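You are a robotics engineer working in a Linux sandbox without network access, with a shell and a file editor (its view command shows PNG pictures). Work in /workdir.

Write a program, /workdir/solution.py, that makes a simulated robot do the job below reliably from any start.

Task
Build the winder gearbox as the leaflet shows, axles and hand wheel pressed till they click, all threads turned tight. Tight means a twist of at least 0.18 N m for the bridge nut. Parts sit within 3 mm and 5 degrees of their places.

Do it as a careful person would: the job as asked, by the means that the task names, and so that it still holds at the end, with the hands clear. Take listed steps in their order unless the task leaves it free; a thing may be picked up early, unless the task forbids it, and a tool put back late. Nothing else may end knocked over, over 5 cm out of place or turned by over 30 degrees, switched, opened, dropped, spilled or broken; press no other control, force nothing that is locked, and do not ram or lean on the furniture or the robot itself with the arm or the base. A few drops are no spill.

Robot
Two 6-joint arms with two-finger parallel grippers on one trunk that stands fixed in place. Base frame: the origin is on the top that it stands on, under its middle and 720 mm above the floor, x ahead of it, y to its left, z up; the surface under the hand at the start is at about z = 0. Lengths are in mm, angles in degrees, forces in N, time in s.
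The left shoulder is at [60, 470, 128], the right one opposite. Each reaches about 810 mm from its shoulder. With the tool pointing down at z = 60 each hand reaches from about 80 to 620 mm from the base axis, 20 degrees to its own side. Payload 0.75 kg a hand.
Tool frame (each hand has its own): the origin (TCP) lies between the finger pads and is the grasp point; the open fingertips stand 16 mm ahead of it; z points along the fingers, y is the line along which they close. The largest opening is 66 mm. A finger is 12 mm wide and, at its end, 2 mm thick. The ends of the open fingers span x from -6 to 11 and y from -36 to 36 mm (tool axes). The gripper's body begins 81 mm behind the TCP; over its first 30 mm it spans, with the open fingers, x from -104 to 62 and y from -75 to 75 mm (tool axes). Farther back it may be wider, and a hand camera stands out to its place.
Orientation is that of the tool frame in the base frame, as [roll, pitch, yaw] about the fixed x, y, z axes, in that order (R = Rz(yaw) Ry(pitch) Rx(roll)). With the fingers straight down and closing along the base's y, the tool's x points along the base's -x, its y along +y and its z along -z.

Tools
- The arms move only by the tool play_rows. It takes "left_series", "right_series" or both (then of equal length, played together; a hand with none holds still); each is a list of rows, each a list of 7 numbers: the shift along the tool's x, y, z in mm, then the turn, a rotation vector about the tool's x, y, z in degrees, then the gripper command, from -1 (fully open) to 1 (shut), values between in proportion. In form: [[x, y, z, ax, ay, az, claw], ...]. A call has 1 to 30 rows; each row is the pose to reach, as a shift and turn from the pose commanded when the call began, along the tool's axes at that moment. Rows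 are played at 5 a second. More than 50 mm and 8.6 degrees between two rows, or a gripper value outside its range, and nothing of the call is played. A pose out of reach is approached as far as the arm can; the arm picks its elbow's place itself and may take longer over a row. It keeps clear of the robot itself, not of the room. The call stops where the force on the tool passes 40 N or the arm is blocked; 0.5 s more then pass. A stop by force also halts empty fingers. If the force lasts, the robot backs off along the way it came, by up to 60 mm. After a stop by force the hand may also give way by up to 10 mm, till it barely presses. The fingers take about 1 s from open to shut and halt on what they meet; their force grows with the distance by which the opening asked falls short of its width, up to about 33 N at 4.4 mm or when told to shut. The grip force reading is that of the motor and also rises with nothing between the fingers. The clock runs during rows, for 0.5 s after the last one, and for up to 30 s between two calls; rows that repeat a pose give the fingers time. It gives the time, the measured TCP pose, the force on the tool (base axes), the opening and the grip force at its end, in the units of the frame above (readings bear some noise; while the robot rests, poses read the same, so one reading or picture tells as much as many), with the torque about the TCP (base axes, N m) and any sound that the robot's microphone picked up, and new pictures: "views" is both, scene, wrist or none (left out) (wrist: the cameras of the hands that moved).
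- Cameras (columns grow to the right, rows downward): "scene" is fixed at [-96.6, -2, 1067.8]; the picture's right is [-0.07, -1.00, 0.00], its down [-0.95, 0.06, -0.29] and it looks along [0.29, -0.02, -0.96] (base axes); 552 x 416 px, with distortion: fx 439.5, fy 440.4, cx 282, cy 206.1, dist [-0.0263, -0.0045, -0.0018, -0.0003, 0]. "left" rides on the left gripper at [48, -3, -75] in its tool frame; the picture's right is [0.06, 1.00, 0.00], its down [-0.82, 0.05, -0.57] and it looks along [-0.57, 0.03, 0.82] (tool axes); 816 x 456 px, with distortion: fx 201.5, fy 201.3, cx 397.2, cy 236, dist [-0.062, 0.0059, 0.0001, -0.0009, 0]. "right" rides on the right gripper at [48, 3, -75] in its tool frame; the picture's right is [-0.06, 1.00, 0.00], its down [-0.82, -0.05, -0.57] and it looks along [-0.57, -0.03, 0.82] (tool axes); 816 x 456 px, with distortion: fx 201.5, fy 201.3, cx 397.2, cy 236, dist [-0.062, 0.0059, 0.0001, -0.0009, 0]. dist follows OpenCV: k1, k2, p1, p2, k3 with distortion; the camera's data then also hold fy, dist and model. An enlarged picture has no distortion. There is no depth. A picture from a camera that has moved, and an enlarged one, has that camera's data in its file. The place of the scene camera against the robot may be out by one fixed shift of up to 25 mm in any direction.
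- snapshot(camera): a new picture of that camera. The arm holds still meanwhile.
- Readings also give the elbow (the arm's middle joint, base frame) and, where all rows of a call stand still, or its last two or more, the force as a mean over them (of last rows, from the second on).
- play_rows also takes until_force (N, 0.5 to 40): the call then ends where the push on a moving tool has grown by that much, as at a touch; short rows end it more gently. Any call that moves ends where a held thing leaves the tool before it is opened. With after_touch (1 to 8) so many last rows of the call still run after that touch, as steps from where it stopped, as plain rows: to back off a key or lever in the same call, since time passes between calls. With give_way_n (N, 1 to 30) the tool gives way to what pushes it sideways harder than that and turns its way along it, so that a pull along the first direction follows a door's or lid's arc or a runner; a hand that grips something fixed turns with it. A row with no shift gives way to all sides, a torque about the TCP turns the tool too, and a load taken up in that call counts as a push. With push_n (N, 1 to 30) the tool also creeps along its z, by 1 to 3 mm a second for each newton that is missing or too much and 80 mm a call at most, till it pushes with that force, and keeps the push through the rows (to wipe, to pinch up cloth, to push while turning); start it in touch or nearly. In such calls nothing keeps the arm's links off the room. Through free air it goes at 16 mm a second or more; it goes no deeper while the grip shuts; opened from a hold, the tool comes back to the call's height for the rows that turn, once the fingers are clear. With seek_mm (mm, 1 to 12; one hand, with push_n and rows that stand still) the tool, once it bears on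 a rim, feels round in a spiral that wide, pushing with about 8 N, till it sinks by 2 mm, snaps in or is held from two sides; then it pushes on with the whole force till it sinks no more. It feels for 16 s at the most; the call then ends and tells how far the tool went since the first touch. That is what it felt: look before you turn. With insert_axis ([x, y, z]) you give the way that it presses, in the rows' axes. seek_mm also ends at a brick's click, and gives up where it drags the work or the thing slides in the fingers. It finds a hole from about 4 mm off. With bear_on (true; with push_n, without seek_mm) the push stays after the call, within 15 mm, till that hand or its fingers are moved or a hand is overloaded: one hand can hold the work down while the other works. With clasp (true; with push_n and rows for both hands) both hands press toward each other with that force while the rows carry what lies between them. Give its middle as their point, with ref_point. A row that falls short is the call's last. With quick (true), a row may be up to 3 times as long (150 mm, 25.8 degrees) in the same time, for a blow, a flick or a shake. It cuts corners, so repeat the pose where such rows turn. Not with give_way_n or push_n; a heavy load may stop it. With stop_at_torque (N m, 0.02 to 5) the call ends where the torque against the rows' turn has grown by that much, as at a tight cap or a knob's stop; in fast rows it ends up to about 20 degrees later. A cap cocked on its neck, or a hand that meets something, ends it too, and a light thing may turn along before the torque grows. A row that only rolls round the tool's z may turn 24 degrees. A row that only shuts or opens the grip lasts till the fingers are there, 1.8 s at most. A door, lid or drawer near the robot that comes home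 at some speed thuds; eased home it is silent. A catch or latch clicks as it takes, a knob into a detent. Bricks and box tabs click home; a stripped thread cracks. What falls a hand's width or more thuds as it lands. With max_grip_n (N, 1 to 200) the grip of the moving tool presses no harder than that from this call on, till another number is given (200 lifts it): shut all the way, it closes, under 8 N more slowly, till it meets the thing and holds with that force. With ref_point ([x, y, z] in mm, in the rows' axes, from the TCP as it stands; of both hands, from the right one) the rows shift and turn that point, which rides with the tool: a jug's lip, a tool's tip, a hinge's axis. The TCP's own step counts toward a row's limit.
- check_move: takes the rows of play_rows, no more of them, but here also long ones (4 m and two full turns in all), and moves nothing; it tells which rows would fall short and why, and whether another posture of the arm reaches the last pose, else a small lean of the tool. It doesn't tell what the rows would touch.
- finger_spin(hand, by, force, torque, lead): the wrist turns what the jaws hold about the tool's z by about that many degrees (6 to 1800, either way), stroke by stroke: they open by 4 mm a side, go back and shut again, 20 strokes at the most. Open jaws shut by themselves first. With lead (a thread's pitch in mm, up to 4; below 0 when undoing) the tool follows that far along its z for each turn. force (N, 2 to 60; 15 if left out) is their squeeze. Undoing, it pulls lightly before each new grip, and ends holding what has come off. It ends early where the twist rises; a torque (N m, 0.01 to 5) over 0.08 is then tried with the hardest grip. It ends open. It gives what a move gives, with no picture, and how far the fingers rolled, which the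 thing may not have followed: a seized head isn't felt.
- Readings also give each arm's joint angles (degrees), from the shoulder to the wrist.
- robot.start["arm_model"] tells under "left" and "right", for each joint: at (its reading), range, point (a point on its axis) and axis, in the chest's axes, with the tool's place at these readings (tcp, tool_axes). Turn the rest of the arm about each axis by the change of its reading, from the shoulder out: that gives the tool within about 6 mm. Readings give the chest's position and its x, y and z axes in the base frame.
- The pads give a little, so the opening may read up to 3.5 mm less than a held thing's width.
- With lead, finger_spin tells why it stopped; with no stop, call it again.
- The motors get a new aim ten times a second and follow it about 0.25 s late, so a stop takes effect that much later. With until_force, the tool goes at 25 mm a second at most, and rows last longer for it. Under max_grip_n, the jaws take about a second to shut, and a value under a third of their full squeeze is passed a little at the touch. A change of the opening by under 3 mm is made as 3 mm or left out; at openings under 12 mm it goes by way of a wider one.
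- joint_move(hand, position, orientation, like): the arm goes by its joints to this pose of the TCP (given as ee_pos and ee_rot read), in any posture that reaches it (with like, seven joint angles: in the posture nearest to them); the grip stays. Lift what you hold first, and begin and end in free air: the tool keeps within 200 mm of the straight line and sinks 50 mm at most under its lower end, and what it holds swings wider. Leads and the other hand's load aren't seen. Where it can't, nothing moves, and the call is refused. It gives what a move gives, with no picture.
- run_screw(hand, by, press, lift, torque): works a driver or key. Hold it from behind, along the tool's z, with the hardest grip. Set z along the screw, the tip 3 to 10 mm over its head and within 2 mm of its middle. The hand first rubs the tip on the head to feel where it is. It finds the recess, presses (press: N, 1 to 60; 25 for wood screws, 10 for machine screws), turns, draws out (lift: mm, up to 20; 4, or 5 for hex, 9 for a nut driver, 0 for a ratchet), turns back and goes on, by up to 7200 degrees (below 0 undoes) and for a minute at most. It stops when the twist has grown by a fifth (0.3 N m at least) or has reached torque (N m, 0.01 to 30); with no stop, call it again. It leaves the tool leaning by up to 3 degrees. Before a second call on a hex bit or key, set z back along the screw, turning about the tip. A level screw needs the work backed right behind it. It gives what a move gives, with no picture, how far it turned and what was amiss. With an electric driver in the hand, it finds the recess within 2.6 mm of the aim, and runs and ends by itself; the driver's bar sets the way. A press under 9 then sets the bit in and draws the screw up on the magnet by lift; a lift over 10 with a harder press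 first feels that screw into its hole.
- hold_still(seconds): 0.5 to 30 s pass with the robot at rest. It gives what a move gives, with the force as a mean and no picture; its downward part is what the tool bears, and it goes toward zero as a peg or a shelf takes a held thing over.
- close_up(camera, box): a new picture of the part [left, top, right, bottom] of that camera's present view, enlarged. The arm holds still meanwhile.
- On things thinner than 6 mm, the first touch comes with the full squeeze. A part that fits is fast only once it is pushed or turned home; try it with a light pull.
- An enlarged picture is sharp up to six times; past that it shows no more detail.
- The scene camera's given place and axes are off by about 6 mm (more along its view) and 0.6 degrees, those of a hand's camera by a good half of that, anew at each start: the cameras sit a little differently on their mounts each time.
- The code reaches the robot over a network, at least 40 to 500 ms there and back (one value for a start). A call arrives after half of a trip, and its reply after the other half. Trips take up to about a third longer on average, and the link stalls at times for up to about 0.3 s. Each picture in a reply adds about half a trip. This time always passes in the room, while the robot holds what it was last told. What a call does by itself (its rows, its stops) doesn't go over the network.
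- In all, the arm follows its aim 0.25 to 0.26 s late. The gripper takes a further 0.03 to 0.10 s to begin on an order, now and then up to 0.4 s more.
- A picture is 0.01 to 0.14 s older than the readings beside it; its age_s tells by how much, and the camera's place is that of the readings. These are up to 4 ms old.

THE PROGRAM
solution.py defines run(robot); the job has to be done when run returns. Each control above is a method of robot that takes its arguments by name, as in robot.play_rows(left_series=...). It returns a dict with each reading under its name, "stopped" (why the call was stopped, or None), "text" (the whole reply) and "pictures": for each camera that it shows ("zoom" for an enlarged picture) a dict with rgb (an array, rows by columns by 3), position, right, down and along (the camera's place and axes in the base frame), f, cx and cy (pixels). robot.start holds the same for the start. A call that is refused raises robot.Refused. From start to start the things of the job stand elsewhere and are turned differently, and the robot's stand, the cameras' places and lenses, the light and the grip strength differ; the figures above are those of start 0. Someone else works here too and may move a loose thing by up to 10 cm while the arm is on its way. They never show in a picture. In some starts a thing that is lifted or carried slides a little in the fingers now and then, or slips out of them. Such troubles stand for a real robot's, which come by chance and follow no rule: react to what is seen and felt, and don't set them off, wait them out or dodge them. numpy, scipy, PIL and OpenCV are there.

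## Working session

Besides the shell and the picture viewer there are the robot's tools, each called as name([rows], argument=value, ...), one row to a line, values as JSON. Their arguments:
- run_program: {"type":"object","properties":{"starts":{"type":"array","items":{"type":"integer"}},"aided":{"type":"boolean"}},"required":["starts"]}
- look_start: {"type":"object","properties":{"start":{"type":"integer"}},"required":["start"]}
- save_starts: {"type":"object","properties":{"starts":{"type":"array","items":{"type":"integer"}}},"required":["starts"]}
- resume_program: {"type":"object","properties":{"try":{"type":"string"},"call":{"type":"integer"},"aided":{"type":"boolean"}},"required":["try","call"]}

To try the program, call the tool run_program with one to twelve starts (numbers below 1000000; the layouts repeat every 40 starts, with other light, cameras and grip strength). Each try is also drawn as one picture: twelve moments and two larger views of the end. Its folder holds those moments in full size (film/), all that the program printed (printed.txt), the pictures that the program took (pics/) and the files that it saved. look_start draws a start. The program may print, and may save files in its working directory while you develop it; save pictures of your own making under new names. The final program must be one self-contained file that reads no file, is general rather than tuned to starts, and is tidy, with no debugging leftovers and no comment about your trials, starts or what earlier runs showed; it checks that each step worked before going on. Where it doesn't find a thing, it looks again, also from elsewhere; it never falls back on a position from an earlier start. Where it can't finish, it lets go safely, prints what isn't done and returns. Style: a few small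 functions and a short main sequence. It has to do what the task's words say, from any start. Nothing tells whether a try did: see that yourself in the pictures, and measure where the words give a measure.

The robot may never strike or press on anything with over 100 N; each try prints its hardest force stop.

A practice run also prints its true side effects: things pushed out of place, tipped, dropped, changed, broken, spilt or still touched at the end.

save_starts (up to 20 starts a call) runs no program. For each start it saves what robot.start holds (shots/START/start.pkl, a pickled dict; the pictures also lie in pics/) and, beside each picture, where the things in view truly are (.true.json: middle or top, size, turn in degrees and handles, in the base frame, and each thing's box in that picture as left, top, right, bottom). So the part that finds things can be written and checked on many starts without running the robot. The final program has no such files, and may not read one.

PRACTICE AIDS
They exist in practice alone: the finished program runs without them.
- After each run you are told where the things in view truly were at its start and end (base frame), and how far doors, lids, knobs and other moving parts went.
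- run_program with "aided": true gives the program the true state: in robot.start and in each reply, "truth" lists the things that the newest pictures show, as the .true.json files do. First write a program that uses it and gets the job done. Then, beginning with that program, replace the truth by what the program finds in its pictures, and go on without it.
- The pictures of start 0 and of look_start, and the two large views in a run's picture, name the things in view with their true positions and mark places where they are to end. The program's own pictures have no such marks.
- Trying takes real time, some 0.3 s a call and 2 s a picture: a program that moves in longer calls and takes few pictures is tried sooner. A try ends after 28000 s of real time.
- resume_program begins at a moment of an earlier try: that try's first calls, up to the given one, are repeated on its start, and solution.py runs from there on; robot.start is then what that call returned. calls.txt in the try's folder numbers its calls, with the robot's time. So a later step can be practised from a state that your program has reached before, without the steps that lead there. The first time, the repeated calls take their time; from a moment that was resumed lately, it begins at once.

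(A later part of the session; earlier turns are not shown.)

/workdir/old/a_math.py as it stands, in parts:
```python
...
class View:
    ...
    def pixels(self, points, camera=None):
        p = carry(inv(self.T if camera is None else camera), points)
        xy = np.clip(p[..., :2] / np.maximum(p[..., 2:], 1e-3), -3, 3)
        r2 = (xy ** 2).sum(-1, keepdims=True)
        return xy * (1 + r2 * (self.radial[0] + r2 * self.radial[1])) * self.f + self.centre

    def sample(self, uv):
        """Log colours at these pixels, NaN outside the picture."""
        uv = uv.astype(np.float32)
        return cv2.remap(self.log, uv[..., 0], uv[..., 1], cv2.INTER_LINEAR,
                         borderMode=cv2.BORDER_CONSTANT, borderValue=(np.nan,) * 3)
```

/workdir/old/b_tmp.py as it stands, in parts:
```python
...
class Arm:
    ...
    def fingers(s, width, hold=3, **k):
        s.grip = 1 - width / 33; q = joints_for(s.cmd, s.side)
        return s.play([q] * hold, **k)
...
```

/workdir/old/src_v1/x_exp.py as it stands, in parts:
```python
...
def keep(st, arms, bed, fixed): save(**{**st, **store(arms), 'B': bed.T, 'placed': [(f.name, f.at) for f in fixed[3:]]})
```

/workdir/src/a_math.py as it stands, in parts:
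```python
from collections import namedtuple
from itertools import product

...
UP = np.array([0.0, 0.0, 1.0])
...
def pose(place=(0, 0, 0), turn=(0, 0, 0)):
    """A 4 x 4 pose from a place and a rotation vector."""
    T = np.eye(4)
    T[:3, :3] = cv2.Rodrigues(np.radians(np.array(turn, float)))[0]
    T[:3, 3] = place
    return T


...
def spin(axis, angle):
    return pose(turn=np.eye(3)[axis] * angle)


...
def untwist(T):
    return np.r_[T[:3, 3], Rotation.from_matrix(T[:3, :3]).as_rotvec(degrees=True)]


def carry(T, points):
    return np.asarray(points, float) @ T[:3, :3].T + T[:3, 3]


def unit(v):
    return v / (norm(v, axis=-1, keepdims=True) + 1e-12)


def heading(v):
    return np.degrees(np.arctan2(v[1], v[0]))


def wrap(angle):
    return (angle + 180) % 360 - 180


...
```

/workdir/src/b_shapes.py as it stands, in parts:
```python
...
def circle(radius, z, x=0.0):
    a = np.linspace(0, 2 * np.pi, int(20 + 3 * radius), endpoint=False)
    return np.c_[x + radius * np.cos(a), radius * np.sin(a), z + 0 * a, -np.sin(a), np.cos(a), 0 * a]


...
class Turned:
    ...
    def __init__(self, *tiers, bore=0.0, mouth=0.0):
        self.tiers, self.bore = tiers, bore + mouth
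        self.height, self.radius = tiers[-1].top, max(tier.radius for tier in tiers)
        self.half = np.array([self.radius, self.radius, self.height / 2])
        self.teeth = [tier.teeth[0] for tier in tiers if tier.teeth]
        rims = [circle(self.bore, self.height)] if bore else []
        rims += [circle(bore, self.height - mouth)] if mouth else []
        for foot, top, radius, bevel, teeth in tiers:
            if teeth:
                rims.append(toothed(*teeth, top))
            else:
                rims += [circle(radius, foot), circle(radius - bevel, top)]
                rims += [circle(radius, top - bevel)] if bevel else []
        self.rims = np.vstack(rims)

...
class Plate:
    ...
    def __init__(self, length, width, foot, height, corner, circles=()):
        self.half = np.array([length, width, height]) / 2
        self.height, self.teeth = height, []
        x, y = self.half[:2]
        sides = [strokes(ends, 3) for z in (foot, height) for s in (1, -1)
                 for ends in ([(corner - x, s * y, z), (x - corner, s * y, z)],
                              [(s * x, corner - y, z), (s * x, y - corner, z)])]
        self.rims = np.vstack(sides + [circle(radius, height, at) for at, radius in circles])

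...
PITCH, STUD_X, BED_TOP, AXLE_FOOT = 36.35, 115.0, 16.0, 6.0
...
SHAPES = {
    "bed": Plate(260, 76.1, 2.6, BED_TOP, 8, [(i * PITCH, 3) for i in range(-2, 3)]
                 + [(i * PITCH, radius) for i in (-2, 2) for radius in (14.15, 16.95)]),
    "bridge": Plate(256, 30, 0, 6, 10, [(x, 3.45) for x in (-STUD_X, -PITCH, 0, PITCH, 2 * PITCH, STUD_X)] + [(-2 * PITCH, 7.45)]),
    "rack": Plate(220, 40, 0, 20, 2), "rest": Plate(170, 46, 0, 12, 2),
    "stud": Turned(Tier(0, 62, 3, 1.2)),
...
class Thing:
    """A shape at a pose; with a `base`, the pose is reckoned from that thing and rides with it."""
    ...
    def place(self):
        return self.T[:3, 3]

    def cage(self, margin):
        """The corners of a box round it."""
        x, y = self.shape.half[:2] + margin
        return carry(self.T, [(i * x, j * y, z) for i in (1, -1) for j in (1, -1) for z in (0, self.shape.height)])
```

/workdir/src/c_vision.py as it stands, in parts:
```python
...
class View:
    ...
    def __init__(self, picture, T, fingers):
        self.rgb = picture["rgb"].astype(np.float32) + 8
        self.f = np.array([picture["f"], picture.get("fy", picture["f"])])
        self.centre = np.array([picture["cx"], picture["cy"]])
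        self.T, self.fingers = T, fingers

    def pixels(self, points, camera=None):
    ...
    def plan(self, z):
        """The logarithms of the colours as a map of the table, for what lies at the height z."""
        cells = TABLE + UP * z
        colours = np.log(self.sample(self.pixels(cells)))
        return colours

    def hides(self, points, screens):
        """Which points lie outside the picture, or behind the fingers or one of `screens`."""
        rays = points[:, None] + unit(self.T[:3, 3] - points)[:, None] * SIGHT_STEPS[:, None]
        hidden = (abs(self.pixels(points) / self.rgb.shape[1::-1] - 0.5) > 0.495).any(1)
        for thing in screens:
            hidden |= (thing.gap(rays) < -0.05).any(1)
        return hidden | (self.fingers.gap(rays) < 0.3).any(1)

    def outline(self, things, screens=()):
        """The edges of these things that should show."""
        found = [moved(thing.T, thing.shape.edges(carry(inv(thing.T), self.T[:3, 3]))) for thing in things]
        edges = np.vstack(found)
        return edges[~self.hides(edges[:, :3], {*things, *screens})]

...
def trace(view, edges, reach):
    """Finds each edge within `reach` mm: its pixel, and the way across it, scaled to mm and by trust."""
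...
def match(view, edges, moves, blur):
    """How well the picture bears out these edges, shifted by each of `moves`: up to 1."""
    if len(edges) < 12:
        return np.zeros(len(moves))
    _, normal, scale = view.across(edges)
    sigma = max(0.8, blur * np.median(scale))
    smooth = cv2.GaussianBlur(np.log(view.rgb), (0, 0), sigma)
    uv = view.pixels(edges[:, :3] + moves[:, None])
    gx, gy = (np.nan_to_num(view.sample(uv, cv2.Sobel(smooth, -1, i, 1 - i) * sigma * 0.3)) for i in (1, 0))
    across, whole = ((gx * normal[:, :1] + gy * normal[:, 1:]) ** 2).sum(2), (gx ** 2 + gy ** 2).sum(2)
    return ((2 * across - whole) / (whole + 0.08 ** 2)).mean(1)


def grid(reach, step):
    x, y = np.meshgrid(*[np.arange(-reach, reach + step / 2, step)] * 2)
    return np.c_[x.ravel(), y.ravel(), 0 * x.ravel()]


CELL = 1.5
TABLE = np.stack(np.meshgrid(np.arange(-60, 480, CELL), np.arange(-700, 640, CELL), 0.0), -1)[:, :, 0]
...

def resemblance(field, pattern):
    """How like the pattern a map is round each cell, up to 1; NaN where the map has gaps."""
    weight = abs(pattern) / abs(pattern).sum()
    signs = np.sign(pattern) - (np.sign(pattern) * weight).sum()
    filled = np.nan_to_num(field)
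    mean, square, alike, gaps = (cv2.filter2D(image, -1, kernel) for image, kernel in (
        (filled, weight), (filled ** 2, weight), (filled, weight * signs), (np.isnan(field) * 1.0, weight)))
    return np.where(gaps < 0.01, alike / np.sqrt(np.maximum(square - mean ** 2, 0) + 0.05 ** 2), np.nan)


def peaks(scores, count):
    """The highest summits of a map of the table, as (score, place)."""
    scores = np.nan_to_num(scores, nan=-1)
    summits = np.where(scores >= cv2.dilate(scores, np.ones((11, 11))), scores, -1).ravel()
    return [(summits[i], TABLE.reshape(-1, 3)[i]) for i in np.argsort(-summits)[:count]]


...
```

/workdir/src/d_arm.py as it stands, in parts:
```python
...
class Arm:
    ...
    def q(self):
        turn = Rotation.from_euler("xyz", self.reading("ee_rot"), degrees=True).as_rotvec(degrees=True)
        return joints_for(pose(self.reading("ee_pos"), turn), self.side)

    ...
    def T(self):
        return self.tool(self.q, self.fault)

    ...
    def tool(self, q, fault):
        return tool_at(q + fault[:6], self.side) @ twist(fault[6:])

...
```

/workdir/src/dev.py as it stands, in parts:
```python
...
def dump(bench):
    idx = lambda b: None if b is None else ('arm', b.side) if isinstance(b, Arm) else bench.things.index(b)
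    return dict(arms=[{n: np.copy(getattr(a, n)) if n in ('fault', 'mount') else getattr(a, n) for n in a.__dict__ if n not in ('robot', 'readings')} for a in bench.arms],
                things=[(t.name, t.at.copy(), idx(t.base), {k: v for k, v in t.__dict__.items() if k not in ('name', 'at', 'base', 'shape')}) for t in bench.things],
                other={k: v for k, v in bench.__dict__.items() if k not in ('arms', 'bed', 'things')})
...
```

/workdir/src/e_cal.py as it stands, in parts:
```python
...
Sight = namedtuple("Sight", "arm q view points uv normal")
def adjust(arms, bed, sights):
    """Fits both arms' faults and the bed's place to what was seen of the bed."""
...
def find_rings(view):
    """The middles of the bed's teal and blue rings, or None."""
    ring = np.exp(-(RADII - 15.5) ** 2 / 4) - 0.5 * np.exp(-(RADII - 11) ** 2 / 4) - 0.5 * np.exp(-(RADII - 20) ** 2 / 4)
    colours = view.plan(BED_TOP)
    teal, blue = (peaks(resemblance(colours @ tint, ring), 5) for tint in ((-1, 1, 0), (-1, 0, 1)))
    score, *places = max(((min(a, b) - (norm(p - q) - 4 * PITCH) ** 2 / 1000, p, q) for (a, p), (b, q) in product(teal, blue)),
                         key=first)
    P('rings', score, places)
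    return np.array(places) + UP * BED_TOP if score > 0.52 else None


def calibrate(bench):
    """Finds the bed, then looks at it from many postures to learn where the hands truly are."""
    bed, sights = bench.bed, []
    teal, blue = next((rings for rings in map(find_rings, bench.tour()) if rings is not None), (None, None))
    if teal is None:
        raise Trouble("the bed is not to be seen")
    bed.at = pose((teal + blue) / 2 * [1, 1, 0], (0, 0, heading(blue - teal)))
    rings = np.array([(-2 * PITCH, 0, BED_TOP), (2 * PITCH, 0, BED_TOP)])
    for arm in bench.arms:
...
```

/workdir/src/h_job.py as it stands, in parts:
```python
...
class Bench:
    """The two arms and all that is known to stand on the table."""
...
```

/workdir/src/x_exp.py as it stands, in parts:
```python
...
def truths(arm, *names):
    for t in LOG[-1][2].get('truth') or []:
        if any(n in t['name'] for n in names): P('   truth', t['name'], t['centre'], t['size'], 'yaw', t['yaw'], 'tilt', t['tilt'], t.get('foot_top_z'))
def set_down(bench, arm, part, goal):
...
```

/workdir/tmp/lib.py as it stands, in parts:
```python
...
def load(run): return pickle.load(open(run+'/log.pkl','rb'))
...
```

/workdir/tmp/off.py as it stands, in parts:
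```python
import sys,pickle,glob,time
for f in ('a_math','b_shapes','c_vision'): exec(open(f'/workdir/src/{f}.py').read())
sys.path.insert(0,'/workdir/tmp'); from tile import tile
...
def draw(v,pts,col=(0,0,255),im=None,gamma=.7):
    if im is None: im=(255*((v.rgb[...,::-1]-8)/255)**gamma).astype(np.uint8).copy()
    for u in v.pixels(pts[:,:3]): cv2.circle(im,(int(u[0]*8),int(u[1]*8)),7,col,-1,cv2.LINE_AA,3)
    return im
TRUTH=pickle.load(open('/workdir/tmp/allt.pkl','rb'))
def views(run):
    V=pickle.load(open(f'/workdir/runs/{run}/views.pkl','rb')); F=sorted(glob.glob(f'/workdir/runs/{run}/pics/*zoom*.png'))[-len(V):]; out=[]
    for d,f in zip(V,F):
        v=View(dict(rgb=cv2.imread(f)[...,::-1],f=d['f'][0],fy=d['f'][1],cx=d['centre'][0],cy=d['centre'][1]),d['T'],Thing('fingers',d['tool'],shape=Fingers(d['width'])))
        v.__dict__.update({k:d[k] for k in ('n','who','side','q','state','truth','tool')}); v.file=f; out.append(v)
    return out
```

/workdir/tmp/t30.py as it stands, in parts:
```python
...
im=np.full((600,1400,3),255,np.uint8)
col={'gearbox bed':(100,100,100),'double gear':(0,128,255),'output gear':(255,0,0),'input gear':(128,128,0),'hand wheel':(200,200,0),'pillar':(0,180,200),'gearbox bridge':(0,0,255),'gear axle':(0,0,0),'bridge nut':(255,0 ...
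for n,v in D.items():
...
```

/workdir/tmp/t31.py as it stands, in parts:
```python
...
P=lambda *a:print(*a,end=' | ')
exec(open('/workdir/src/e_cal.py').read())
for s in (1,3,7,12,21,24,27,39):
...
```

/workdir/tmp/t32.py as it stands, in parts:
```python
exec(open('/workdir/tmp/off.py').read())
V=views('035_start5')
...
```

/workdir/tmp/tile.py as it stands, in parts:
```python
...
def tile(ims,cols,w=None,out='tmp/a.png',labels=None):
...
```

View /workdir/tmp/a.png

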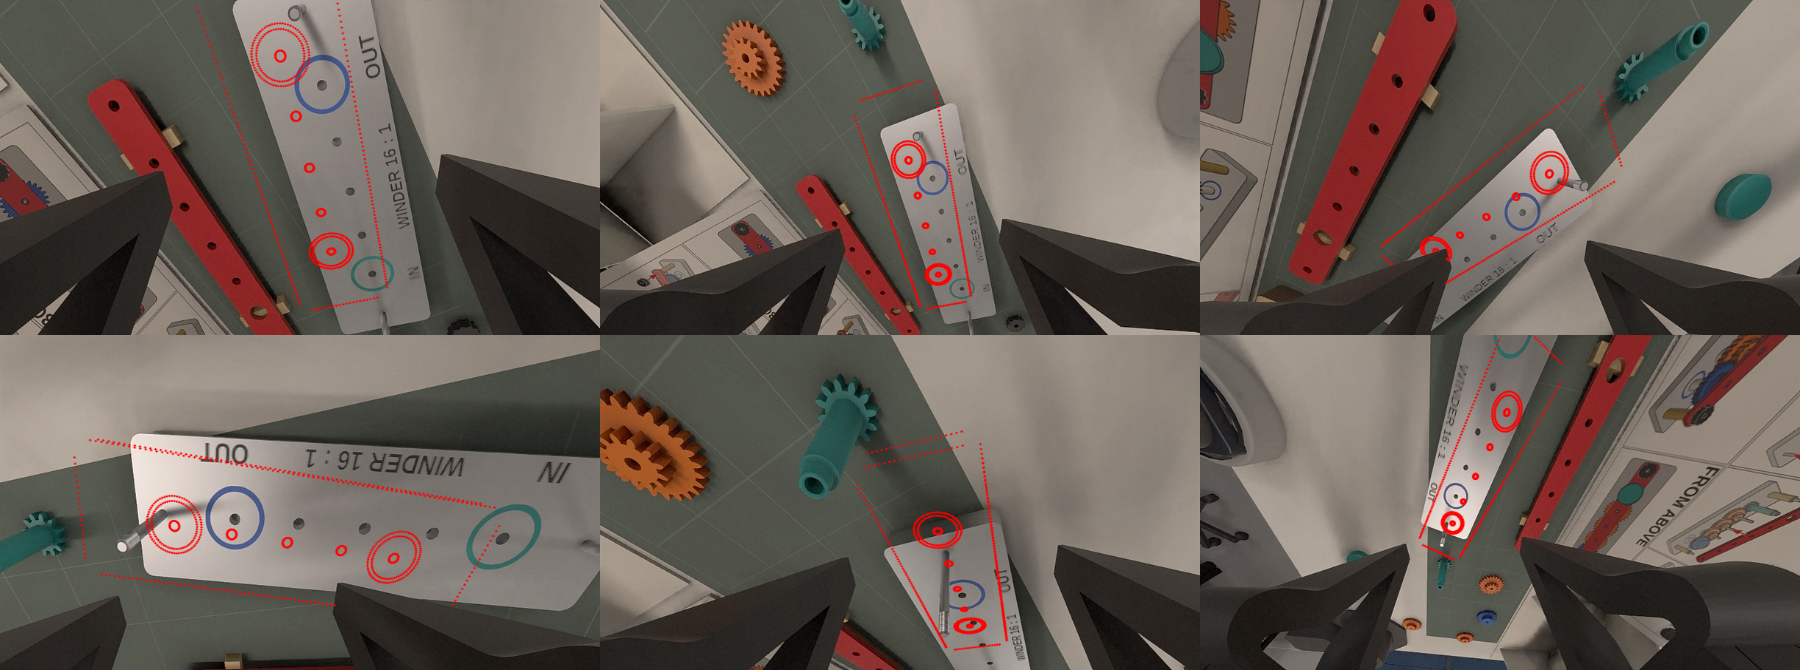

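```bash
cd /workdir; python3 - <<'EOF'
s=open('src/e_cal.py').read()
a=s.index("    colours = view.plan(BED_TOP)"); b=s.index("def calibrate")
s=s[:a]+'''    colours = view.plan(BED_TOP)
    pairs = combinations(peaks(resemblance(colours @ (-1, 0.5, 0.5), ring), 6), 2)
    score, *places = max((((a + b) / 2 - (norm(p - q) - 4 * PITCH) ** 2 / 1000, p, q) for (a, p), (b, q) in pairs), key=first)
    P('rings', score, places)
    places = np.array(places) + UP * BED_TOP
    rims = np.log(view.sample(view.pixels(places[:, None] + circle(15.5, 0)[:, :3])))
    return places[np.argsort(np.median(rims @ (0, -1, 1), axis=1))] if score > 0.52 else None


'''+s[b:]
open('src/e_cal.py','w').write(s)
s=open('src/a_math.py').read().replace("from itertools import product","from itertools import combinations, product"); open('src/a_math.py','w').write(s)
EOF
cat > tmp/cal.py <<'EOF'
exec(open('/workdir/tmp/off.py').read())
P=lambda *a:None
for f in ('d_arm','e_cal','f_plan','h_job'): exec(open(f'/workdir/src/{f}.py').read())
NAME={'gearbox bed':'bed','gearbox bridge':'bridge','gear axle':'axle','bridge nut':'nut','axle holder':'rack','bridge rest':'rest'}
def alltruth(run,V):
    out=[]
    for t in TRUTH[int(run.split('start')[1])%40]+[t for v in V for t in v.truth or []]:
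        n=NAME.get(t['name'],t['name'])
        if n in SHAPES and not any(o.name==n and norm(o.place[:2]-t['centre'][:2])<3 for o in out):
            out.append(Thing(n,pose((*t['centre'][:2],t['foot_top_z'][0]),(0,0,t['yaw']))))
    return out
def recal(run):
    V=views(run)
    class R: start={}
    bench=Bench(R); st=V[-1].state
    for a,d in zip(bench.arms,st['arms']): a.mount=d['mount']
    C=[v for v in V if v.who=='calibrate']; bed=bench.bed; bed.at=C[0].state['things'][0][1]; sights=[]; log=[]
    rings=np.array([(-2*PITCH,0,BED_TOP),(2*PITCH,0,BED_TOP)])
    def upd(v):
        arm=bench.arms[v.side<0]; v.fingers.at=arm.tool(v.q,arm.fault); v.T=v.fingers.at@arm.mount; return arm
    for v in C:
        arm=upd(v); found=find_rings(v); log.append(int(found is not None))
        if found is not None:
            scale=norm(found[0]-v.T[:3,3])/v.f[0]
            sights.append(Sight(arm,v.q,v,rings.repeat(2,0),v.pixels(found).repeat(2,0),np.tile(np.eye(2),(2,1))*scale)); adjust(bench.arms,bed,sights)
    for reach in (2.5,1.5,1.0,0.7):
        for i,s in enumerate(sights):
            edges=s.view.outline([bed],bench.things); sights[i]=Sight(*s[:3],carry(inv(bed.T),edges[:,:3]),*trace(s.view,edges,reach))
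        adjust(bench.arms,bed,sights)
    for v in V: upd(v)
    return bench,V,log,sights
EOF
cat > tmp/t33.py <<'EOF'
exec(open('/workdir/tmp/cal.py').read())
out={}
for s in (1,3,5,8,12,15,21,24,30,39):
    run=f'035_start{s}'; bench,V,log,sights=recal(run); T=alltruth(run,V)
    res=[np.median(abs(((x.view.pixels(carry(bench.bed.T,x.points))-x.uv)*x.normal).sum(1))) for x in sights]
    print(s,log,untwist(inv(T[0].T)@bench.bed.T)[[0,1,5]],len(T),np.array(res))
    out[s]=dict(views=[(v.T,v.fingers.at) for v in V[-10:]],bed=bench.bed.T)
    line=[]
    for v in V[-10:]:
        e=[]
        for t in T:
            if t.name in('double gear','output gear','pillar','nut','hand wheel','long spacer'):
                E=v.outline([t]); 
                if len(E)>0.5*len(t.shape.rims):
                    m=grid(24,1); sc=match(v,E,m,0.7)
                    if sc.max()>0.25: e.append(m[sc.argmax()][:2])
        line.append(np.median(e,0).round().astype(int).tolist() if e else None)
    print('   ',line)
pickle.dump(out,open('tmp/recal.pkl','wb'))
EOF
time python3 tmp/t33.py
```

```text
1 [1, 1, 1, 1, 1, 1, 1, 1, 1, 1] [ 7.79  7.66 -1.76] 16 [0.13 0.09 0.1  0.21 0.09 0.11 0.1  0.07 0.22 0.08]
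    [[8, -8], [6, -6], [8, -6], [12, -8], [15, -12], [9, -7], [8, -5], [8, -6], [0, -10], [-2, -9]]
3 [1, 0, 1, 1, 1, 1, 1, 1, 1, 1] [0.73 2.94 0.13] 16 [0.14 0.12 0.11 0.1  0.08 0.08 0.11 0.11 0.09]
    [[0, -3], [-1, -2], [1, -2], [2, -4], [4, -5], [-3, -2], [-2, -2], [-2, -2], [-4, -2], [-2, 0]]
5 [1, 1, 1, 1, 1, 1, 0, 1, 0, 0] [ 6.14 -7.15 -0.8 ] 16 [0.08 0.08 0.07 0.08 0.11 0.06 0.09]
    [[-4, -7], [-2, -3], [-2, -4], [-2, -5], [-1, -6], [-15, -6], None, [-15, -4], [-14, -5], [-10, -3]]
8 [1, 1, 1, 1, 1, 1, 1, 1, 1, 1] [-1.38  3.4   0.67] 16 [0.09 0.07 0.1  0.09 0.06 0.13 0.1  0.06 0.18 0.1 ]
    [[0, 2], [4, 0], [0, 1], [0, 3], [-1, 3], [4, 1], [2, 1], [5, 1], [5, 2], [5, 2]]
12 [1, 1, 1, 1, 1, 1, 1, 1, 1, 1] [-1.38 -3.43 -0.24] 16 [0.09 0.08 0.1  0.11 0.08 0.08 0.15 0.07 0.14 0.07]
    [[-4, 1], [-3, 2], [-4, 2], [-4, 2], [-4, 1], [-4, 0], [-3, 2], [-4, 1], [-4, -1], [-6, -2]]
15 [1, 1, 1, 1, 1, 1, 1, 1, 1, 1] [ 0.16 13.13  0.17] 17 [0.08 0.07 0.08 0.11 0.08 0.11 0.12 0.08 0.12 0.11]
    [None, [13, -1], [13, -1], [12, -1], [12, -1], [13, 0], [14, 0], [14, -1], [13, -2], [12, -2]]
21 [1, 1, 0, 1, 0, 1, 1, 1, 1, 1] [-2.26  1.51  0.25] 16 [0.07 0.11 0.13 0.09 0.09 0.1  0.14 0.11]
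    [[4, -1], [1, -1], [4, 0], [6, 1], None, [4, 0], [0, -1], [5, 0], [4, 2], [4, 4]]
24 [1, 1, 0, 1, 1, 1, 1, 1, 1, 1] [-2.73  0.32 -0.02] 16 [0.15 0.09 0.11 0.09 0.08 0.1  0.11 0.15 0.1 ]
    [[0, 2], [1, 3], [0, 2], [-1, 0], [0, -5], [2, 0], [0, 2], [2, 2], [1, -1], [-1, -2]]
30 [1, 1, 1, 1, 1, 1, 1, 1, 1, 1] [ 1.07 -2.38 -0.03] 16 [0.08 0.12 0.07 0.12 0.08 0.08 0.08 0.05 0.08 0.09]
    [[-2, -1], [-2, -1], [-2, -1], [-1, 0], [-1, 1], [-4, -1], [-2, -2], [-3, -1], [-2, -1], [-1, -2]]
39 [1, 1, 1, 1, 1, 1, 1, 1, 1, 1] [-3.08 -2.65  0.43] 16 [0.1  0.07 0.1  0.07 0.08 0.08 0.09 0.16 0.13 0.08]
    [[1, -2], [1, -3], [0, -2], [0, -3], None, [1, -4], [2, -3], [0, -4], [0, -4], [-2, -3]]
real	1m3.746s
user	1m15.690s
sys	0m1.281s
```

```bash
cd /workdir; cat > tmp/sv.py <<'EOF'
exec(open('/workdir/tmp/cal.py').read())
RC=pickle.load(open('/workdir/tmp/recal.pkl','rb'))
def tour(s):
    run=f'035_start{s}'; V=views(run); T=alltruth(run,V); V=V[-10:]
    for v,(a,b) in zip(V,RC[s]['views']): v.T=a; v.fingers.at=b
    G=RC[s]['bed']@inv(T[0].T); G=pose(RC[s]['bed'][:3,3]-T[0].place)
    for t in T: t.at=G@t.at
    ax=[t for t in T if t.name=='axle']
    return V,T,RC[s]['bed']
EOF
cat > tmp/t34.py <<'EOF'
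exec(open('/workdir/tmp/sv.py').read())
import collections
D=collections.defaultdict(list)
for s in RC:
    V,T,_=tour(s)
    ax=[t for t in T if t.name=='axle']; u=unit(ax[1].place-ax[0].place)
    T=[t for t in T if t.name not in('rack','rest')]+[Thing('rack',pose((ax[0].place+ax[1].place)/2*[1,1,0],(0,0,heading(u))))]
    for v in V:
        white=np.log(np.percentile(v.rgb[::4,::4].reshape(-1,3),90,axis=0))
        for t in T:
            if t.name in('bed','axle'): continue
            E=v.outline([t])
            if len(E)<0.5*len(t.shape.rims) or v.hides(t.cage(0),[]).mean()>0.1 and t.name!='rack': continue
            best=(-1,)
            for ph in ([0] if not t.shape.teeth else np.arange(0,30,3.75)):
                g=Thing(t.name,t.T@spin(2,ph)); m=grid(10,1); sc=match(v,v.outline([g]),m,0.5)
                if sc.max()>best[0]: best=(sc.max(),pose(m[sc.argmax()])@g.T)
            sh=t.shape
            pts=circle((sh.bore+sh.tiers[-1].radius)/2,sh.height)[:,:3] if isinstance(sh,Turned) else np.array([(x,y,sh.height) for x in range(-30,31,5) for y in (-9,9)])
            c=np.nanmedian(np.log(v.sample(v.pixels(carry(best[1],pts))[None]))[0],0)
            D[t.name].append([best[0],c[0]-c[1],c[2]-c[1],(c-white)[0]-(c-white)[1],(c-white)[2]-(c-white)[1],(c-white).mean()])
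for n,v in D.items():
    v=np.array(v); print('%-14s'%n,len(v),*[np.nanpercentile(v[:,i],[2,50,98]) for i in range(6)])
EOF
time python3 tmp/t34.py 2>&1 | grep -v Warn
```

```text
short spacer   50 [0.66 0.94 0.98] [-0.06  0.03  0.07] [-0.13 -0.07  0.02] [-0.02  0.    0.01] [-0.02 -0.01  0.01] [-0.38 -0.02  0.19]
medium spacer  48 [0.12 0.93 0.97] [-0.05  0.03  0.07] [-0.13 -0.06  0.01] [-0.02 -0.    0.01] [-0.04 -0.01  0.01] [-1.35  0.05  0.13]
long spacer    50 [0.13 0.94 0.97] [-0.05  0.03  0.08] [-0.12 -0.06  0.02] [-0.03 -0.    0.01] [-0.02 -0.01  0.01] [-1.56  0.05  0.29]
pillar         80 [0.69 0.88 0.94] [0.06 0.23 0.3 ] [-1.03 -0.82 -0.58] [0.06 0.21 0.24] [-0.94 -0.76 -0.5 ] [-1.28 -0.86  0.3 ]
bridge         24 [0.64 0.91 0.93] [0.94 1.4  1.5 ] [-0.05  0.02  0.12] [0.92 1.37 1.44] [0.04 0.09 0.12] [-1.35 -1.14 -0.72]
rack           33 [0.41 0.55 0.7 ] [0.12 0.21 0.26] [-0.43 -0.35 -0.23] [0.15 0.19 0.21] [-0.31 -0.29 -0.24] [-0.82 -0.54 -0.39]
double gear    98 [0.21 0.44 0.53] [0.56 0.67 0.78] [-0.84 -0.58 -0.37] [0.57 0.64 0.7 ] [-0.76 -0.53 -0.37] [-1.06 -0.57 -0.38]
input gear     29 [0.56 0.63 0.72] [-0.76 -0.51 -0.28] [-0.11 -0.05  0.01] [-0.78 -0.56 -0.31] [-0.01  0.01  0.03] [-1.06 -0.68 -0.42]
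output gear    28 [0.49 0.6  0.73] [-0.47 -0.31 -0.2 ] [0.47 0.54 0.63] [-0.45 -0.33 -0.27] [0.53 0.58 0.66] [-1.05 -0.68 -0.47]
real	0m36.516s
user	0m37.049s
sys	0m0.988s
```

```bash
cd /workdir; python3 - <<'EOF'
s=open('src/c_vision.py').read()
s=s.replace("""        self.T, self.fingers = T, fingers
""","""        self.T, self.fingers, self.slopes = T, fingers, {}
        self.white = np.percentile(self.rgb[::4, ::4], 90, axis=(0, 1))
""")
s=s.replace("""        cells = TABLE + UP * z
        colours = np.log(self.sample(self.pixels(cells)))
        return colours
""","""        return np.log(self.sample(self.pixels(TABLE + UP * z)))
""")
s=s.replace("""    sigma = max(0.8, blur * np.median(scale))
    smooth = cv2.GaussianBlur(np.log(view.rgb), (0, 0), sigma)
    uv = view.pixels(edges[:, :3] + moves[:, None])
    gx, gy = (np.nan_to_num(view.sample(uv, cv2.Sobel(smooth, -1, i, 1 - i) * sigma * 0.3)) for i in (1, 0))
""","""    sigma = max(0.8, round(blur * np.median(scale), 1))
    if sigma not in view.slopes:
        smooth = cv2.GaussianBlur(np.log(view.rgb), (0, 0), sigma)
        view.slopes[sigma] = [cv2.Sobel(smooth, -1, i, 1 - i) * sigma * 0.3 for i in (1, 0)]
    uv = view.pixels(edges[:, :3] + moves[:, None])
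    gx, gy = (np.nan_to_num(view.sample(uv, slope)) for slope in view.slopes[sigma])
""")
a=s.index("def resemblance"); b=s.index("def peaks")
s=s[:a]+'''def resemblance(field, pattern):
    """How like the pattern a map is round each cell, up to 1."""
    def mean(image, kernel):
        return cv2.filter2D(image.astype(np.float32), -1, kernel / kernel.sum())

    known, filled = ~np.isnan(field), np.nan_to_num(field)
    shares, means, squares = ([mean(image, np.maximum(sign * pattern, 0)) for sign in (1, -1)]
                              for image in (known, filled, filled ** 2))
    seen = np.minimum(*shares) > 0.8
    means, squares = (np.array(sums) / np.maximum(shares, 0.5) for sums in (means, squares))
    return seen * (means[0] - means[1]) / 2 / np.sqrt(abs(squares.mean(0) - means.mean(0) ** 2) + 0.05 ** 2)


'''+s[b:]
s=s.replace("    scores = np.nan_to_num(scores, nan=-1)\n","")
open('src/c_vision.py','w').write(s)
s=open('src/b_shapes.py').read()
s=s.replace("""        self.teeth = [tier.teeth[0] for tier in tiers if tier.teeth]
""","""        self.face = max(tiers, key=lambda tier: tier.radius).top
        self.patch = circle((bore + tiers[-1].radius) / 2, self.height)[:, :3]
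        teeth = [tier.teeth[0] for tier in tiers if tier.teeth]
        self.turns = np.arange(0, 360 / min(teeth), 90 / max(teeth)) if teeth else [0]
""").replace("""        self.height, self.teeth = height, []
""","""        self.height = self.face = height
        self.patch, self.turns = circle(10, height)[:, :3], np.arange(-9, 9.1, 1.5)
""")
open('src/b_shapes.py','w').write(s)
EOF
cat > src/g_find.py <<'EOF'


# ---------------------------------------------------------------- finding the parts

WHITE, TEAL = (1, 1, 1), (0.35, 0.61, 0.61)
PAINTS = {"rack": (0.73, 0.6, 0.45), "bridge": (0.78, 0.2, 0.22), "double gear": (1.03, 0.54, 0.32),
          "output gear": (0.34, 0.47, 0.83), "input gear": TEAL, "hand wheel": TEAL, "pillar": (0.7, 0.57, 0.27),
          "nut": (0.2, 0.2, 0.2), "short spacer": WHITE, "medium spacer": WHITE, "long spacer": WHITE}


def best_guess(view, part, reach, screens=()):
    """How well the picture bears out the part within `reach` of where it is thought to be, and at what pose."""
    step, options = max(0.8, reach / 12), []
    moves = grid(reach, step)
    for turn in part.shape.turns:
        guess = Thing(part.name, part.T @ spin(2, turn))
        scores = match(view, view.outline([guess], screens), moves, 0.6 * step)
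        options.append((scores.max(), pose(moves[scores.argmax()]) @ guess.T))
    return max(options, key=first)


def painted(view, name, T):
    """How well the colour on top of what stands at T suits this part, up to 1."""
    colours = view.sample(view.pixels(carry(T, SHAPES[name].patch))[None])[0]
    off = np.log(np.median(np.nan_to_num(colours, nan=1), axis=0) / view.white / PAINTS[name])
    return np.exp(-off.var() / 0.2 ** 2 - off.mean() ** 2 / 1.3 ** 2)


def sightings(view, name, foot):
    """Where something of this part's outline and colour shows in the picture."""
    shape, paint = SHAPES[name], np.log(PAINTS[name])
    field = view.plan(foot + shape.face) @ unit(paint - 0.9 * paint.mean() + 0.07)
    count = int(shape.half[0] / CELL) + 5
    cells = grid(count * CELL, CELL).reshape(2 * count + 1, -1, 3) + UP * (shape.face - 0.1)
    found = []
    for yaw in range(0, 180, 15) if isinstance(shape, Plate) else [0]:
        gap = shape.gap(carry(spin(2, -yaw), cells))
        pattern = (gap < 0) - (gap > 0) * (gap < 3 + shape.half[1] / 4) * np.where(norm(cells[..., :2], axis=2) < 3, 10, 1)
        found += [(score, pose(place + UP * foot, (0, 0, yaw))) for score, place in peaks(resemblance(field, pattern), 8)]
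    found = [(score * painted(view, name, T), T) for score, T in found]
    return sorted(found, key=first)[::-1]
EOF
cat > tmp/t35.py <<'EOF'
exec(open('/workdir/tmp/sv.py').read()); exec(open('/workdir/src/g_find.py').read())
import collections
D=collections.defaultdict(list); F=collections.defaultdict(list); ALL={}
for s in RC:
    V,T,_=tour(s); t0=time.time()
    for i,v in enumerate(V):
        for n in PAINTS: ALL[s,i,n]=sightings(v,n,12*(n=='bridge'))
    print(s,time.time()-t0)
    for t in T:
        if t.name in PAINTS:
            sc=sorted([max([a for a,X in ALL[s,i,t.name] if norm(X[:2,3]-t.place[:2])<15],default=0) for i in range(10)])[::-1]
            D[t.name].append(sc[:3])
    for n in PAINTS:
        F[n].append([sum(a>th and all(norm(X[:2,3]-t.place[:2])>15 for t in T if t.name==n) for i in range(10) for a,X in ALL[s,i,n]) for th in (.2,.3,.4,.5)])
for n in PAINTS: print('%-14s'%n,np.min(D[n],0) if D[n] else '',np.median(D[n],0) if D[n] else '','false',np.mean(F[n],0))
pickle.dump(ALL,open('tmp/sight.pkl','wb'))
EOF
time python3 tmp/t35.py 2>&1 | grep -v Warn
```

```text
1 31.76439142227173
3 30.262916803359985
5 28.413748264312744
8 28.530782222747803
12 27.631096839904785
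15 28.129542112350464
21 28.59268045425415
24 27.952608823776245
30 29.267539501190186
39 28.524052381515503
rack             false [28.6 13.   7.1  4.2]
bridge         [0.43 0.41 0.1 ] [0.54 0.52 0.46] false [12.8  5.9  2.8  0.8]
double gear    [0.32 0.   0.  ] [0.78 0.75 0.68] false [0.5 0.3 0.3 0. ]
output gear    [0.74 0.68 0.  ] [0.79 0.75 0.65] false [0.2 0.1 0.1 0. ]
input gear     [0.34 0.07 0.  ] [0.4  0.36 0.14] false [2.2 1.2 0.1 0. ]
hand wheel       false [9.7 8.3 5.7 3. ]
pillar         [0.47 0.34 0.  ] [0.66 0.52 0.44] false [0.1 0.  0.  0. ]
nut              false [58.9 46.  23.1  5. ]
short spacer   [0.83 0.81 0.77] [0.88 0.86 0.84] false [36.7 34.  32.1 24.4]
medium spacer  [0.66 0.65 0.61] [0.88 0.87 0.84] false [37.2 33.9 31.9 25.2]
long spacer    [0.64 0.64 0.63] [0.87 0.86 0.84] false [34.5 31.7 29.6 21.7]
real	4m52.990s
user	4m54.637s
sys	0m0.592s
```

```bash
cd /workdir; python3 - <<'EOF'
s=open('src/g_find.py').read()
s=s.replace('''def best_guess(view, part, reach, screens=()):''','''def best_guess(view, part, reach, turns, screens=()):''').replace("for turn in part.shape.turns:","for turn in turns:")
s+='''

def support(views, part, screens):
    """How well all the pictures that should show the part bear it out."""
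    scores = [best_guess(view, part, 4, [0], screens)[0] * painted(view, part.name, part.T) for view in views
              if not view.hides(carry(part.T, part.shape.patch), screens).any()]
    return sum(scores) / (len(scores) + 1)


def candidates(views, name, screens):
    """What may be this part, as (support, thing)."""
    found = [(score, T, view) for view in views for score, T in sightings(view, name, 12 * (name == "bridge")) if score > 0.2]
    options = []
    for _, T, view in sorted(found, key=first, reverse=True):
        part, plate = Thing(name, T), isinstance(SHAPES[name], Plate)
        if len(options) < (4 if plate else 16) and all(norm(part.place - seen) > 4 + 20 * plate for *_, seen in options):
            for reach, turns in ((24, np.arange(-9, 10, 3)), (4, np.add.outer([0, 180], [-1.5, -0.7, 0, 0.7, 1.5]).ravel())) if plate else ((5, part.shape.turns),):
                part.at = best_guess(view, part, reach, turns, screens)[1]
            options.append((support(views, part, screens), part, T[:3, 3]))
    return [option[:2] for option in options]
'''
open('src/g_find.py','w').write(s)
EOF
cat > tmp/t36.py <<'EOF'
exec(open('/workdir/tmp/sv.py').read()); exec(open('/workdir/src/g_find.py').read())
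ALL=pickle.load(open('tmp/sight.pkl','rb'))
COUNT={'double gear':3,'pillar':2,'nut':2}
for s in list(RC)[int(sys.argv[1])::2]:
    V,T,B=tour(s); t0=time.time(); print('==',s)
    sightings=lambda v,n,f: ALL[s,V.index(v),n]
    for n in PAINTS:
        o=sorted(candidates(V,n,[Thing('bed',B)]),key=first,reverse=True); keep=[]
        for sc,p in o:
            if all(norm(p.place-q.place)>12 for _,q in keep): keep.append((sc,p))
        d=lambda p:min([(norm(p.place[:2]-t.place[:2]),t) for t in T if t.name==n or 'spacer' in n and 'spacer' in t.name],key=first,default=(999,None))
        print('  %-13s'%n,' | '.join('%.2f %s'%(sc,('OK%.0f'%d(p)[0] + (' %.0f'%wrap(heading(p.T[:3,0])-heading(d(p)[1].T[:3,0])) if n=='bridge' else '') if d(p)[1].name==n else 'ghost') if d(p)[0]<25 else p.place[:2].round().astype(int)) for sc,p in keep[:COUNT.get(n,1)+1]),end='\n' if n in('bridge','output gear','pillar','nut','long spacer') else '')
    print(time.time()-t0)
EOF
(python3 tmp/t36.py 0 > tmp/o0 2>&1 & python3 tmp/t36.py 1 > tmp/o1 2>&1; wait); cat tmp/o0 tmp/o1 | grep -v Warn
```

```text
== 1
  rack          0.62 [382 243] | 0.50 [388 214]  bridge        0.71 OK3 -2 | 0.54 [408 -58]
  double gear   0.31 OK9 | 0.26 OK7 | 0.25 OK13 | 0.09 OK22  output gear   0.38 OK7
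  input gear    0.39 OK10 | 0.05 [ 353 -463]  hand wheel    0.50 [ 363 -468] | 0.17 [ 200 -315]  pillar        0.63 OK3 | 0.50 OK10
  nut           0.62 [199 331] | 0.60 [236 384] | 0.14 [337 634]
  short spacer  0.69 OK8 | 0.51 [246 340]  medium spacer 0.64 OK6 | 0.48 ghost  long spacer   0.68 OK5 | 0.51 ghost
6.650096416473389
== 5
  rack          0.54 [399 280] | 0.46 [401 235]  bridge        0.65 OK3 -2 | 0.52 [379 -32]
  double gear   0.35 OK7 | 0.28 OK7 | 0.20 OK4 | 0.06 [ 302 -436]  output gear   0.38 OK4 | 0.03 [ 388 -658]
  input gear    0.48 OK3  hand wheel    0.42 [  82 -194] | 0.12 [ 247 -178]  pillar        0.54 OK6 | 0.53 OK9
  nut           0.55 [245 188] | 0.47 [ 90 196] | 0.14 [392 141]
  short spacer  0.69 OK10 | 0.51 [229 344]  medium spacer 0.73 OK9 | 0.49 ghost  long spacer   0.76 OK7 | 0.39 ghost
5.641821384429932
== 12
  rack          0.61 [332 290] | 0.18 [407 272]  bridge        0.43 OK1 -0 | 0.28 [305  68]
  double gear   0.37 OK2 | 0.25 OK2 | 0.21 OK1 | 0.08 OK11  output gear   0.43 OK1
  input gear    0.47 OK0 | 0.06 [ 178 -142]  hand wheel    0.50 [ 175 -148] | 0.21 [ 108 -158]  pillar        0.62 OK1 | 0.51 OK1
  nut           0.60 [172 265] | 0.59 [ 87 140] | 0.11 [174 -97]
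  short spacer  0.79 OK0 | 0.58 ghost  medium spacer 0.78 OK1 | 0.51 ghost  long spacer   0.80 OK1 | 0.41 ghost
7.267459869384766
== 21
  rack          0.60 [400 187] | 0.54 [400 162]  bridge        0.68 OK4 1 | 0.36 [ 403 -176]
  double gear   0.35 OK4 | 0.28 OK2 | 0.23 OK3  output gear   0.48 OK3
  input gear    0.31 OK2 | 0.05 [ 335 -492]  hand wheel    0.51 [ 344 -488] | 0.17 [ 247 -400]  pillar        0.48 OK3 | 0.35 OK3 | 0.00 [289 622]
  nut           0.62 [201 176] | 0.60 [272 334] | 0.17 [429 119]
  short spacer  0.57 OK3 | 0.55 ghost  medium spacer 0.78 OK2 | 0.33 ghost  long spacer   0.45 ghost | 0.44 OK3
6.194746255874634
== 30
  rack          0.52 [397 300] | 0.51 [399 319]  bridge        0.72 OK3 -1 | 0.55 [394 -45]
  double gear   0.35 OK3 | 0.29 OK1 | 0.24 OK2  output gear   0.40 OK2
  input gear    0.43 OK0 | 0.06 [ 316 -275]  hand wheel    0.50 [ 318 -292] | 0.16 [ 255 -309]  pillar        0.63 OK1 | 0.57 OK1
  nut           0.62 [322 469] | 0.62 [156 295] | 0.13 [314 635]
  short spacer  0.79 OK0 | 0.44 ghost  medium spacer 0.64 ghost | 0.64 OK1  long spacer   0.80 OK2 | 0.28 ghost
7.4030938148498535
== 3
  rack          0.58 [385 127] | 0.58 [380 157]  bridge        0.58 OK0 0 | 0.46 [ 366 -142]
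  double gear   0.31 OK2 | 0.30 OK1 | 0.26 OK2  output gear   0.43 OK2
  input gear    0.39 OK2 | 0.06 [ 266 -314]  hand wheel    0.54 [ 274 -323] | 0.07 [ 353 -473]  pillar        0.60 OK3 | 0.54 OK3
  nut           0.59 [232  65] | 0.25 [297 133] | 0.22 [298 147]
  short spacer  0.65 OK3 | 0.54 [232 248]  medium spacer 0.66 OK1 | 0.56 ghost  long spacer   0.81 OK1 | 0.54 ghost
6.315338850021362
== 8
  rack          0.62 [402 255] | 0.51 [403 216]  bridge        0.65 OK3 1 | 0.50 [ 390 -142]
  double gear   0.30 OK5 | 0.27 OK2 | 0.26 OK3 | 0.10 OK14  output gear   0.36 OK3
  input gear    0.36 OK2 | 0.08 [ 302 -511]  hand wheel    0.55 [ 300 -522] | 0.14 [ 322 -412]  pillar        0.61 OK3 | 0.60 OK3
  nut           0.63 [234 199] | 0.53 [161 148] | 0.11 [380  31]
  short spacer  0.62 OK6 | 0.51 ghost  medium spacer 0.66 OK3 | 0.54 ghost  long spacer   0.74 OK5 | 0.30 ghost
5.554197788238525
== 15
  rack          0.56 [368 278] | 0.49 [376 243]  bridge        0.70 OK1 -0 | 0.54 [409 -50]
  double gear   0.31 OK1 | 0.27 OK3 | 0.24 OK1 | 0.10 OK12  output gear   0.48 OK1
  input gear    0.21 OK2 | 0.03 [ 389 -262]  hand wheel    0.46 [ 400 -262] | 0.17 [ 421 -520]  pillar        0.51 OK1 | 0.49 OK1
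  nut           0.59 [165 330] | 0.58 [190  48] | 0.12 [474  79]
  short spacer  0.82 OK1 | 0.47 [242 348]  medium spacer 0.56 OK1 | 0.54 ghost  long spacer   0.59 OK1 | 0.27 ghost
6.482891798019409
== 24
  rack          0.57 [392 166] | 0.43 [393 116]  bridge        0.65 OK3 0 | 0.37 [ 393 -170]
  double gear   0.30 OK1 | 0.26 OK2 | 0.23 OK2  output gear   0.39 OK5
  input gear    0.34 OK4 | 0.03 [ 325 -502]  hand wheel    0.53 [ 335 -498] | 0.13 [ 363 -408]  pillar        0.58 OK2 | 0.52 OK1
  nut           0.55 [166 176] | 0.20 [308 -69] | 0.09 [ 90 539]
  short spacer  0.74 OK1 | 0.59 [230 252]  medium spacer 0.62 OK1 | 0.55 ghost  long spacer   0.57 OK2 | 0.51 ghost
6.685533285140991
== 39
  rack          0.58 [335 218] | 0.33 [326 164]  bridge        0.42 OK3 -0 | 0.26 [333   3]
  double gear   0.28 OK3 | 0.28 OK1 | 0.04 OK12  output gear   0.38 OK2
  input gear    0.38 OK4 | 0.06 [ 134 -294]  hand wheel    0.55 [ 147 -292] | 0.11 [ 200 -460]  pillar        0.68 OK1 | 0.67 OK3
  nut           0.57 [ 91 139] | 0.51 [236  40] | 0.10 [255 634]
  short spacer  0.77 OK1 | 0.47 [184 346]  medium spacer 0.71 OK2 | 0.58 ghost  long spacer   0.78 OK1 | 0.42 ghost
6.76279354095459
```

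```bash
cd /workdir; cat > tmp/t37.py <<'EOF'
exec(open('/workdir/tmp/sv.py').read()); exec(open('/workdir/src/g_find.py').read())
rows=[]
for s,p in ((3,(297,133)),(24,(308,-69))):
    V,T,B=tour(s); ims=[]
    for v in V:
        uv=v.pixels(np.array([*p,15.]))
        if 0<uv[0]<816 and 0<uv[1]<456: ims.append(cv2.resize(cv2.getRectSubPix(draw(v,np.zeros((0,3))),(100,100),tuple(uv)),(300,300)))
    rows.append(np.hstack((ims+[ims[0]*0]*6)[:6]))
V,T,B=tour(12); ax=[t for t in T if t.name=='axle']; u=unit(ax[1].place-ax[0].place); r=Thing('rack',pose(ax[2].place*[1,1,0],(0,0,heading(u))))
ims=[]
for v in V[3:5]+V[:1]:
    uv=v.pixels(r.place); im=cv2.getRectSubPix(draw(v,np.zeros((0,3))),(300,150),tuple(uv)); im=cv2.resize(im,(600,300))
    for q in v.pixels(v.outline([r]+ax)[:,:3]): cv2.circle(im,tuple(((q-uv)*2+(300,150)).astype(int)),1,(0,0,255),-1)
    ims.append(im)
rows.append(np.hstack(ims)); cv2.imwrite('tmp/a.png',np.vstack(rows))
import json
for f in glob.glob('shots/*/pics/*.true.json'):
    for t in json.load(open(f)) if isinstance(json.load(open(f)),list) else json.load(open(f))['things']:
        if 'holder' in t['name'] or 'rest' in t['name']: print(f,t); break
    else: continue
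    if 'holder' in t['name']: break
EOF
python3 tmp/t37.py
```

```text
(no output)
```

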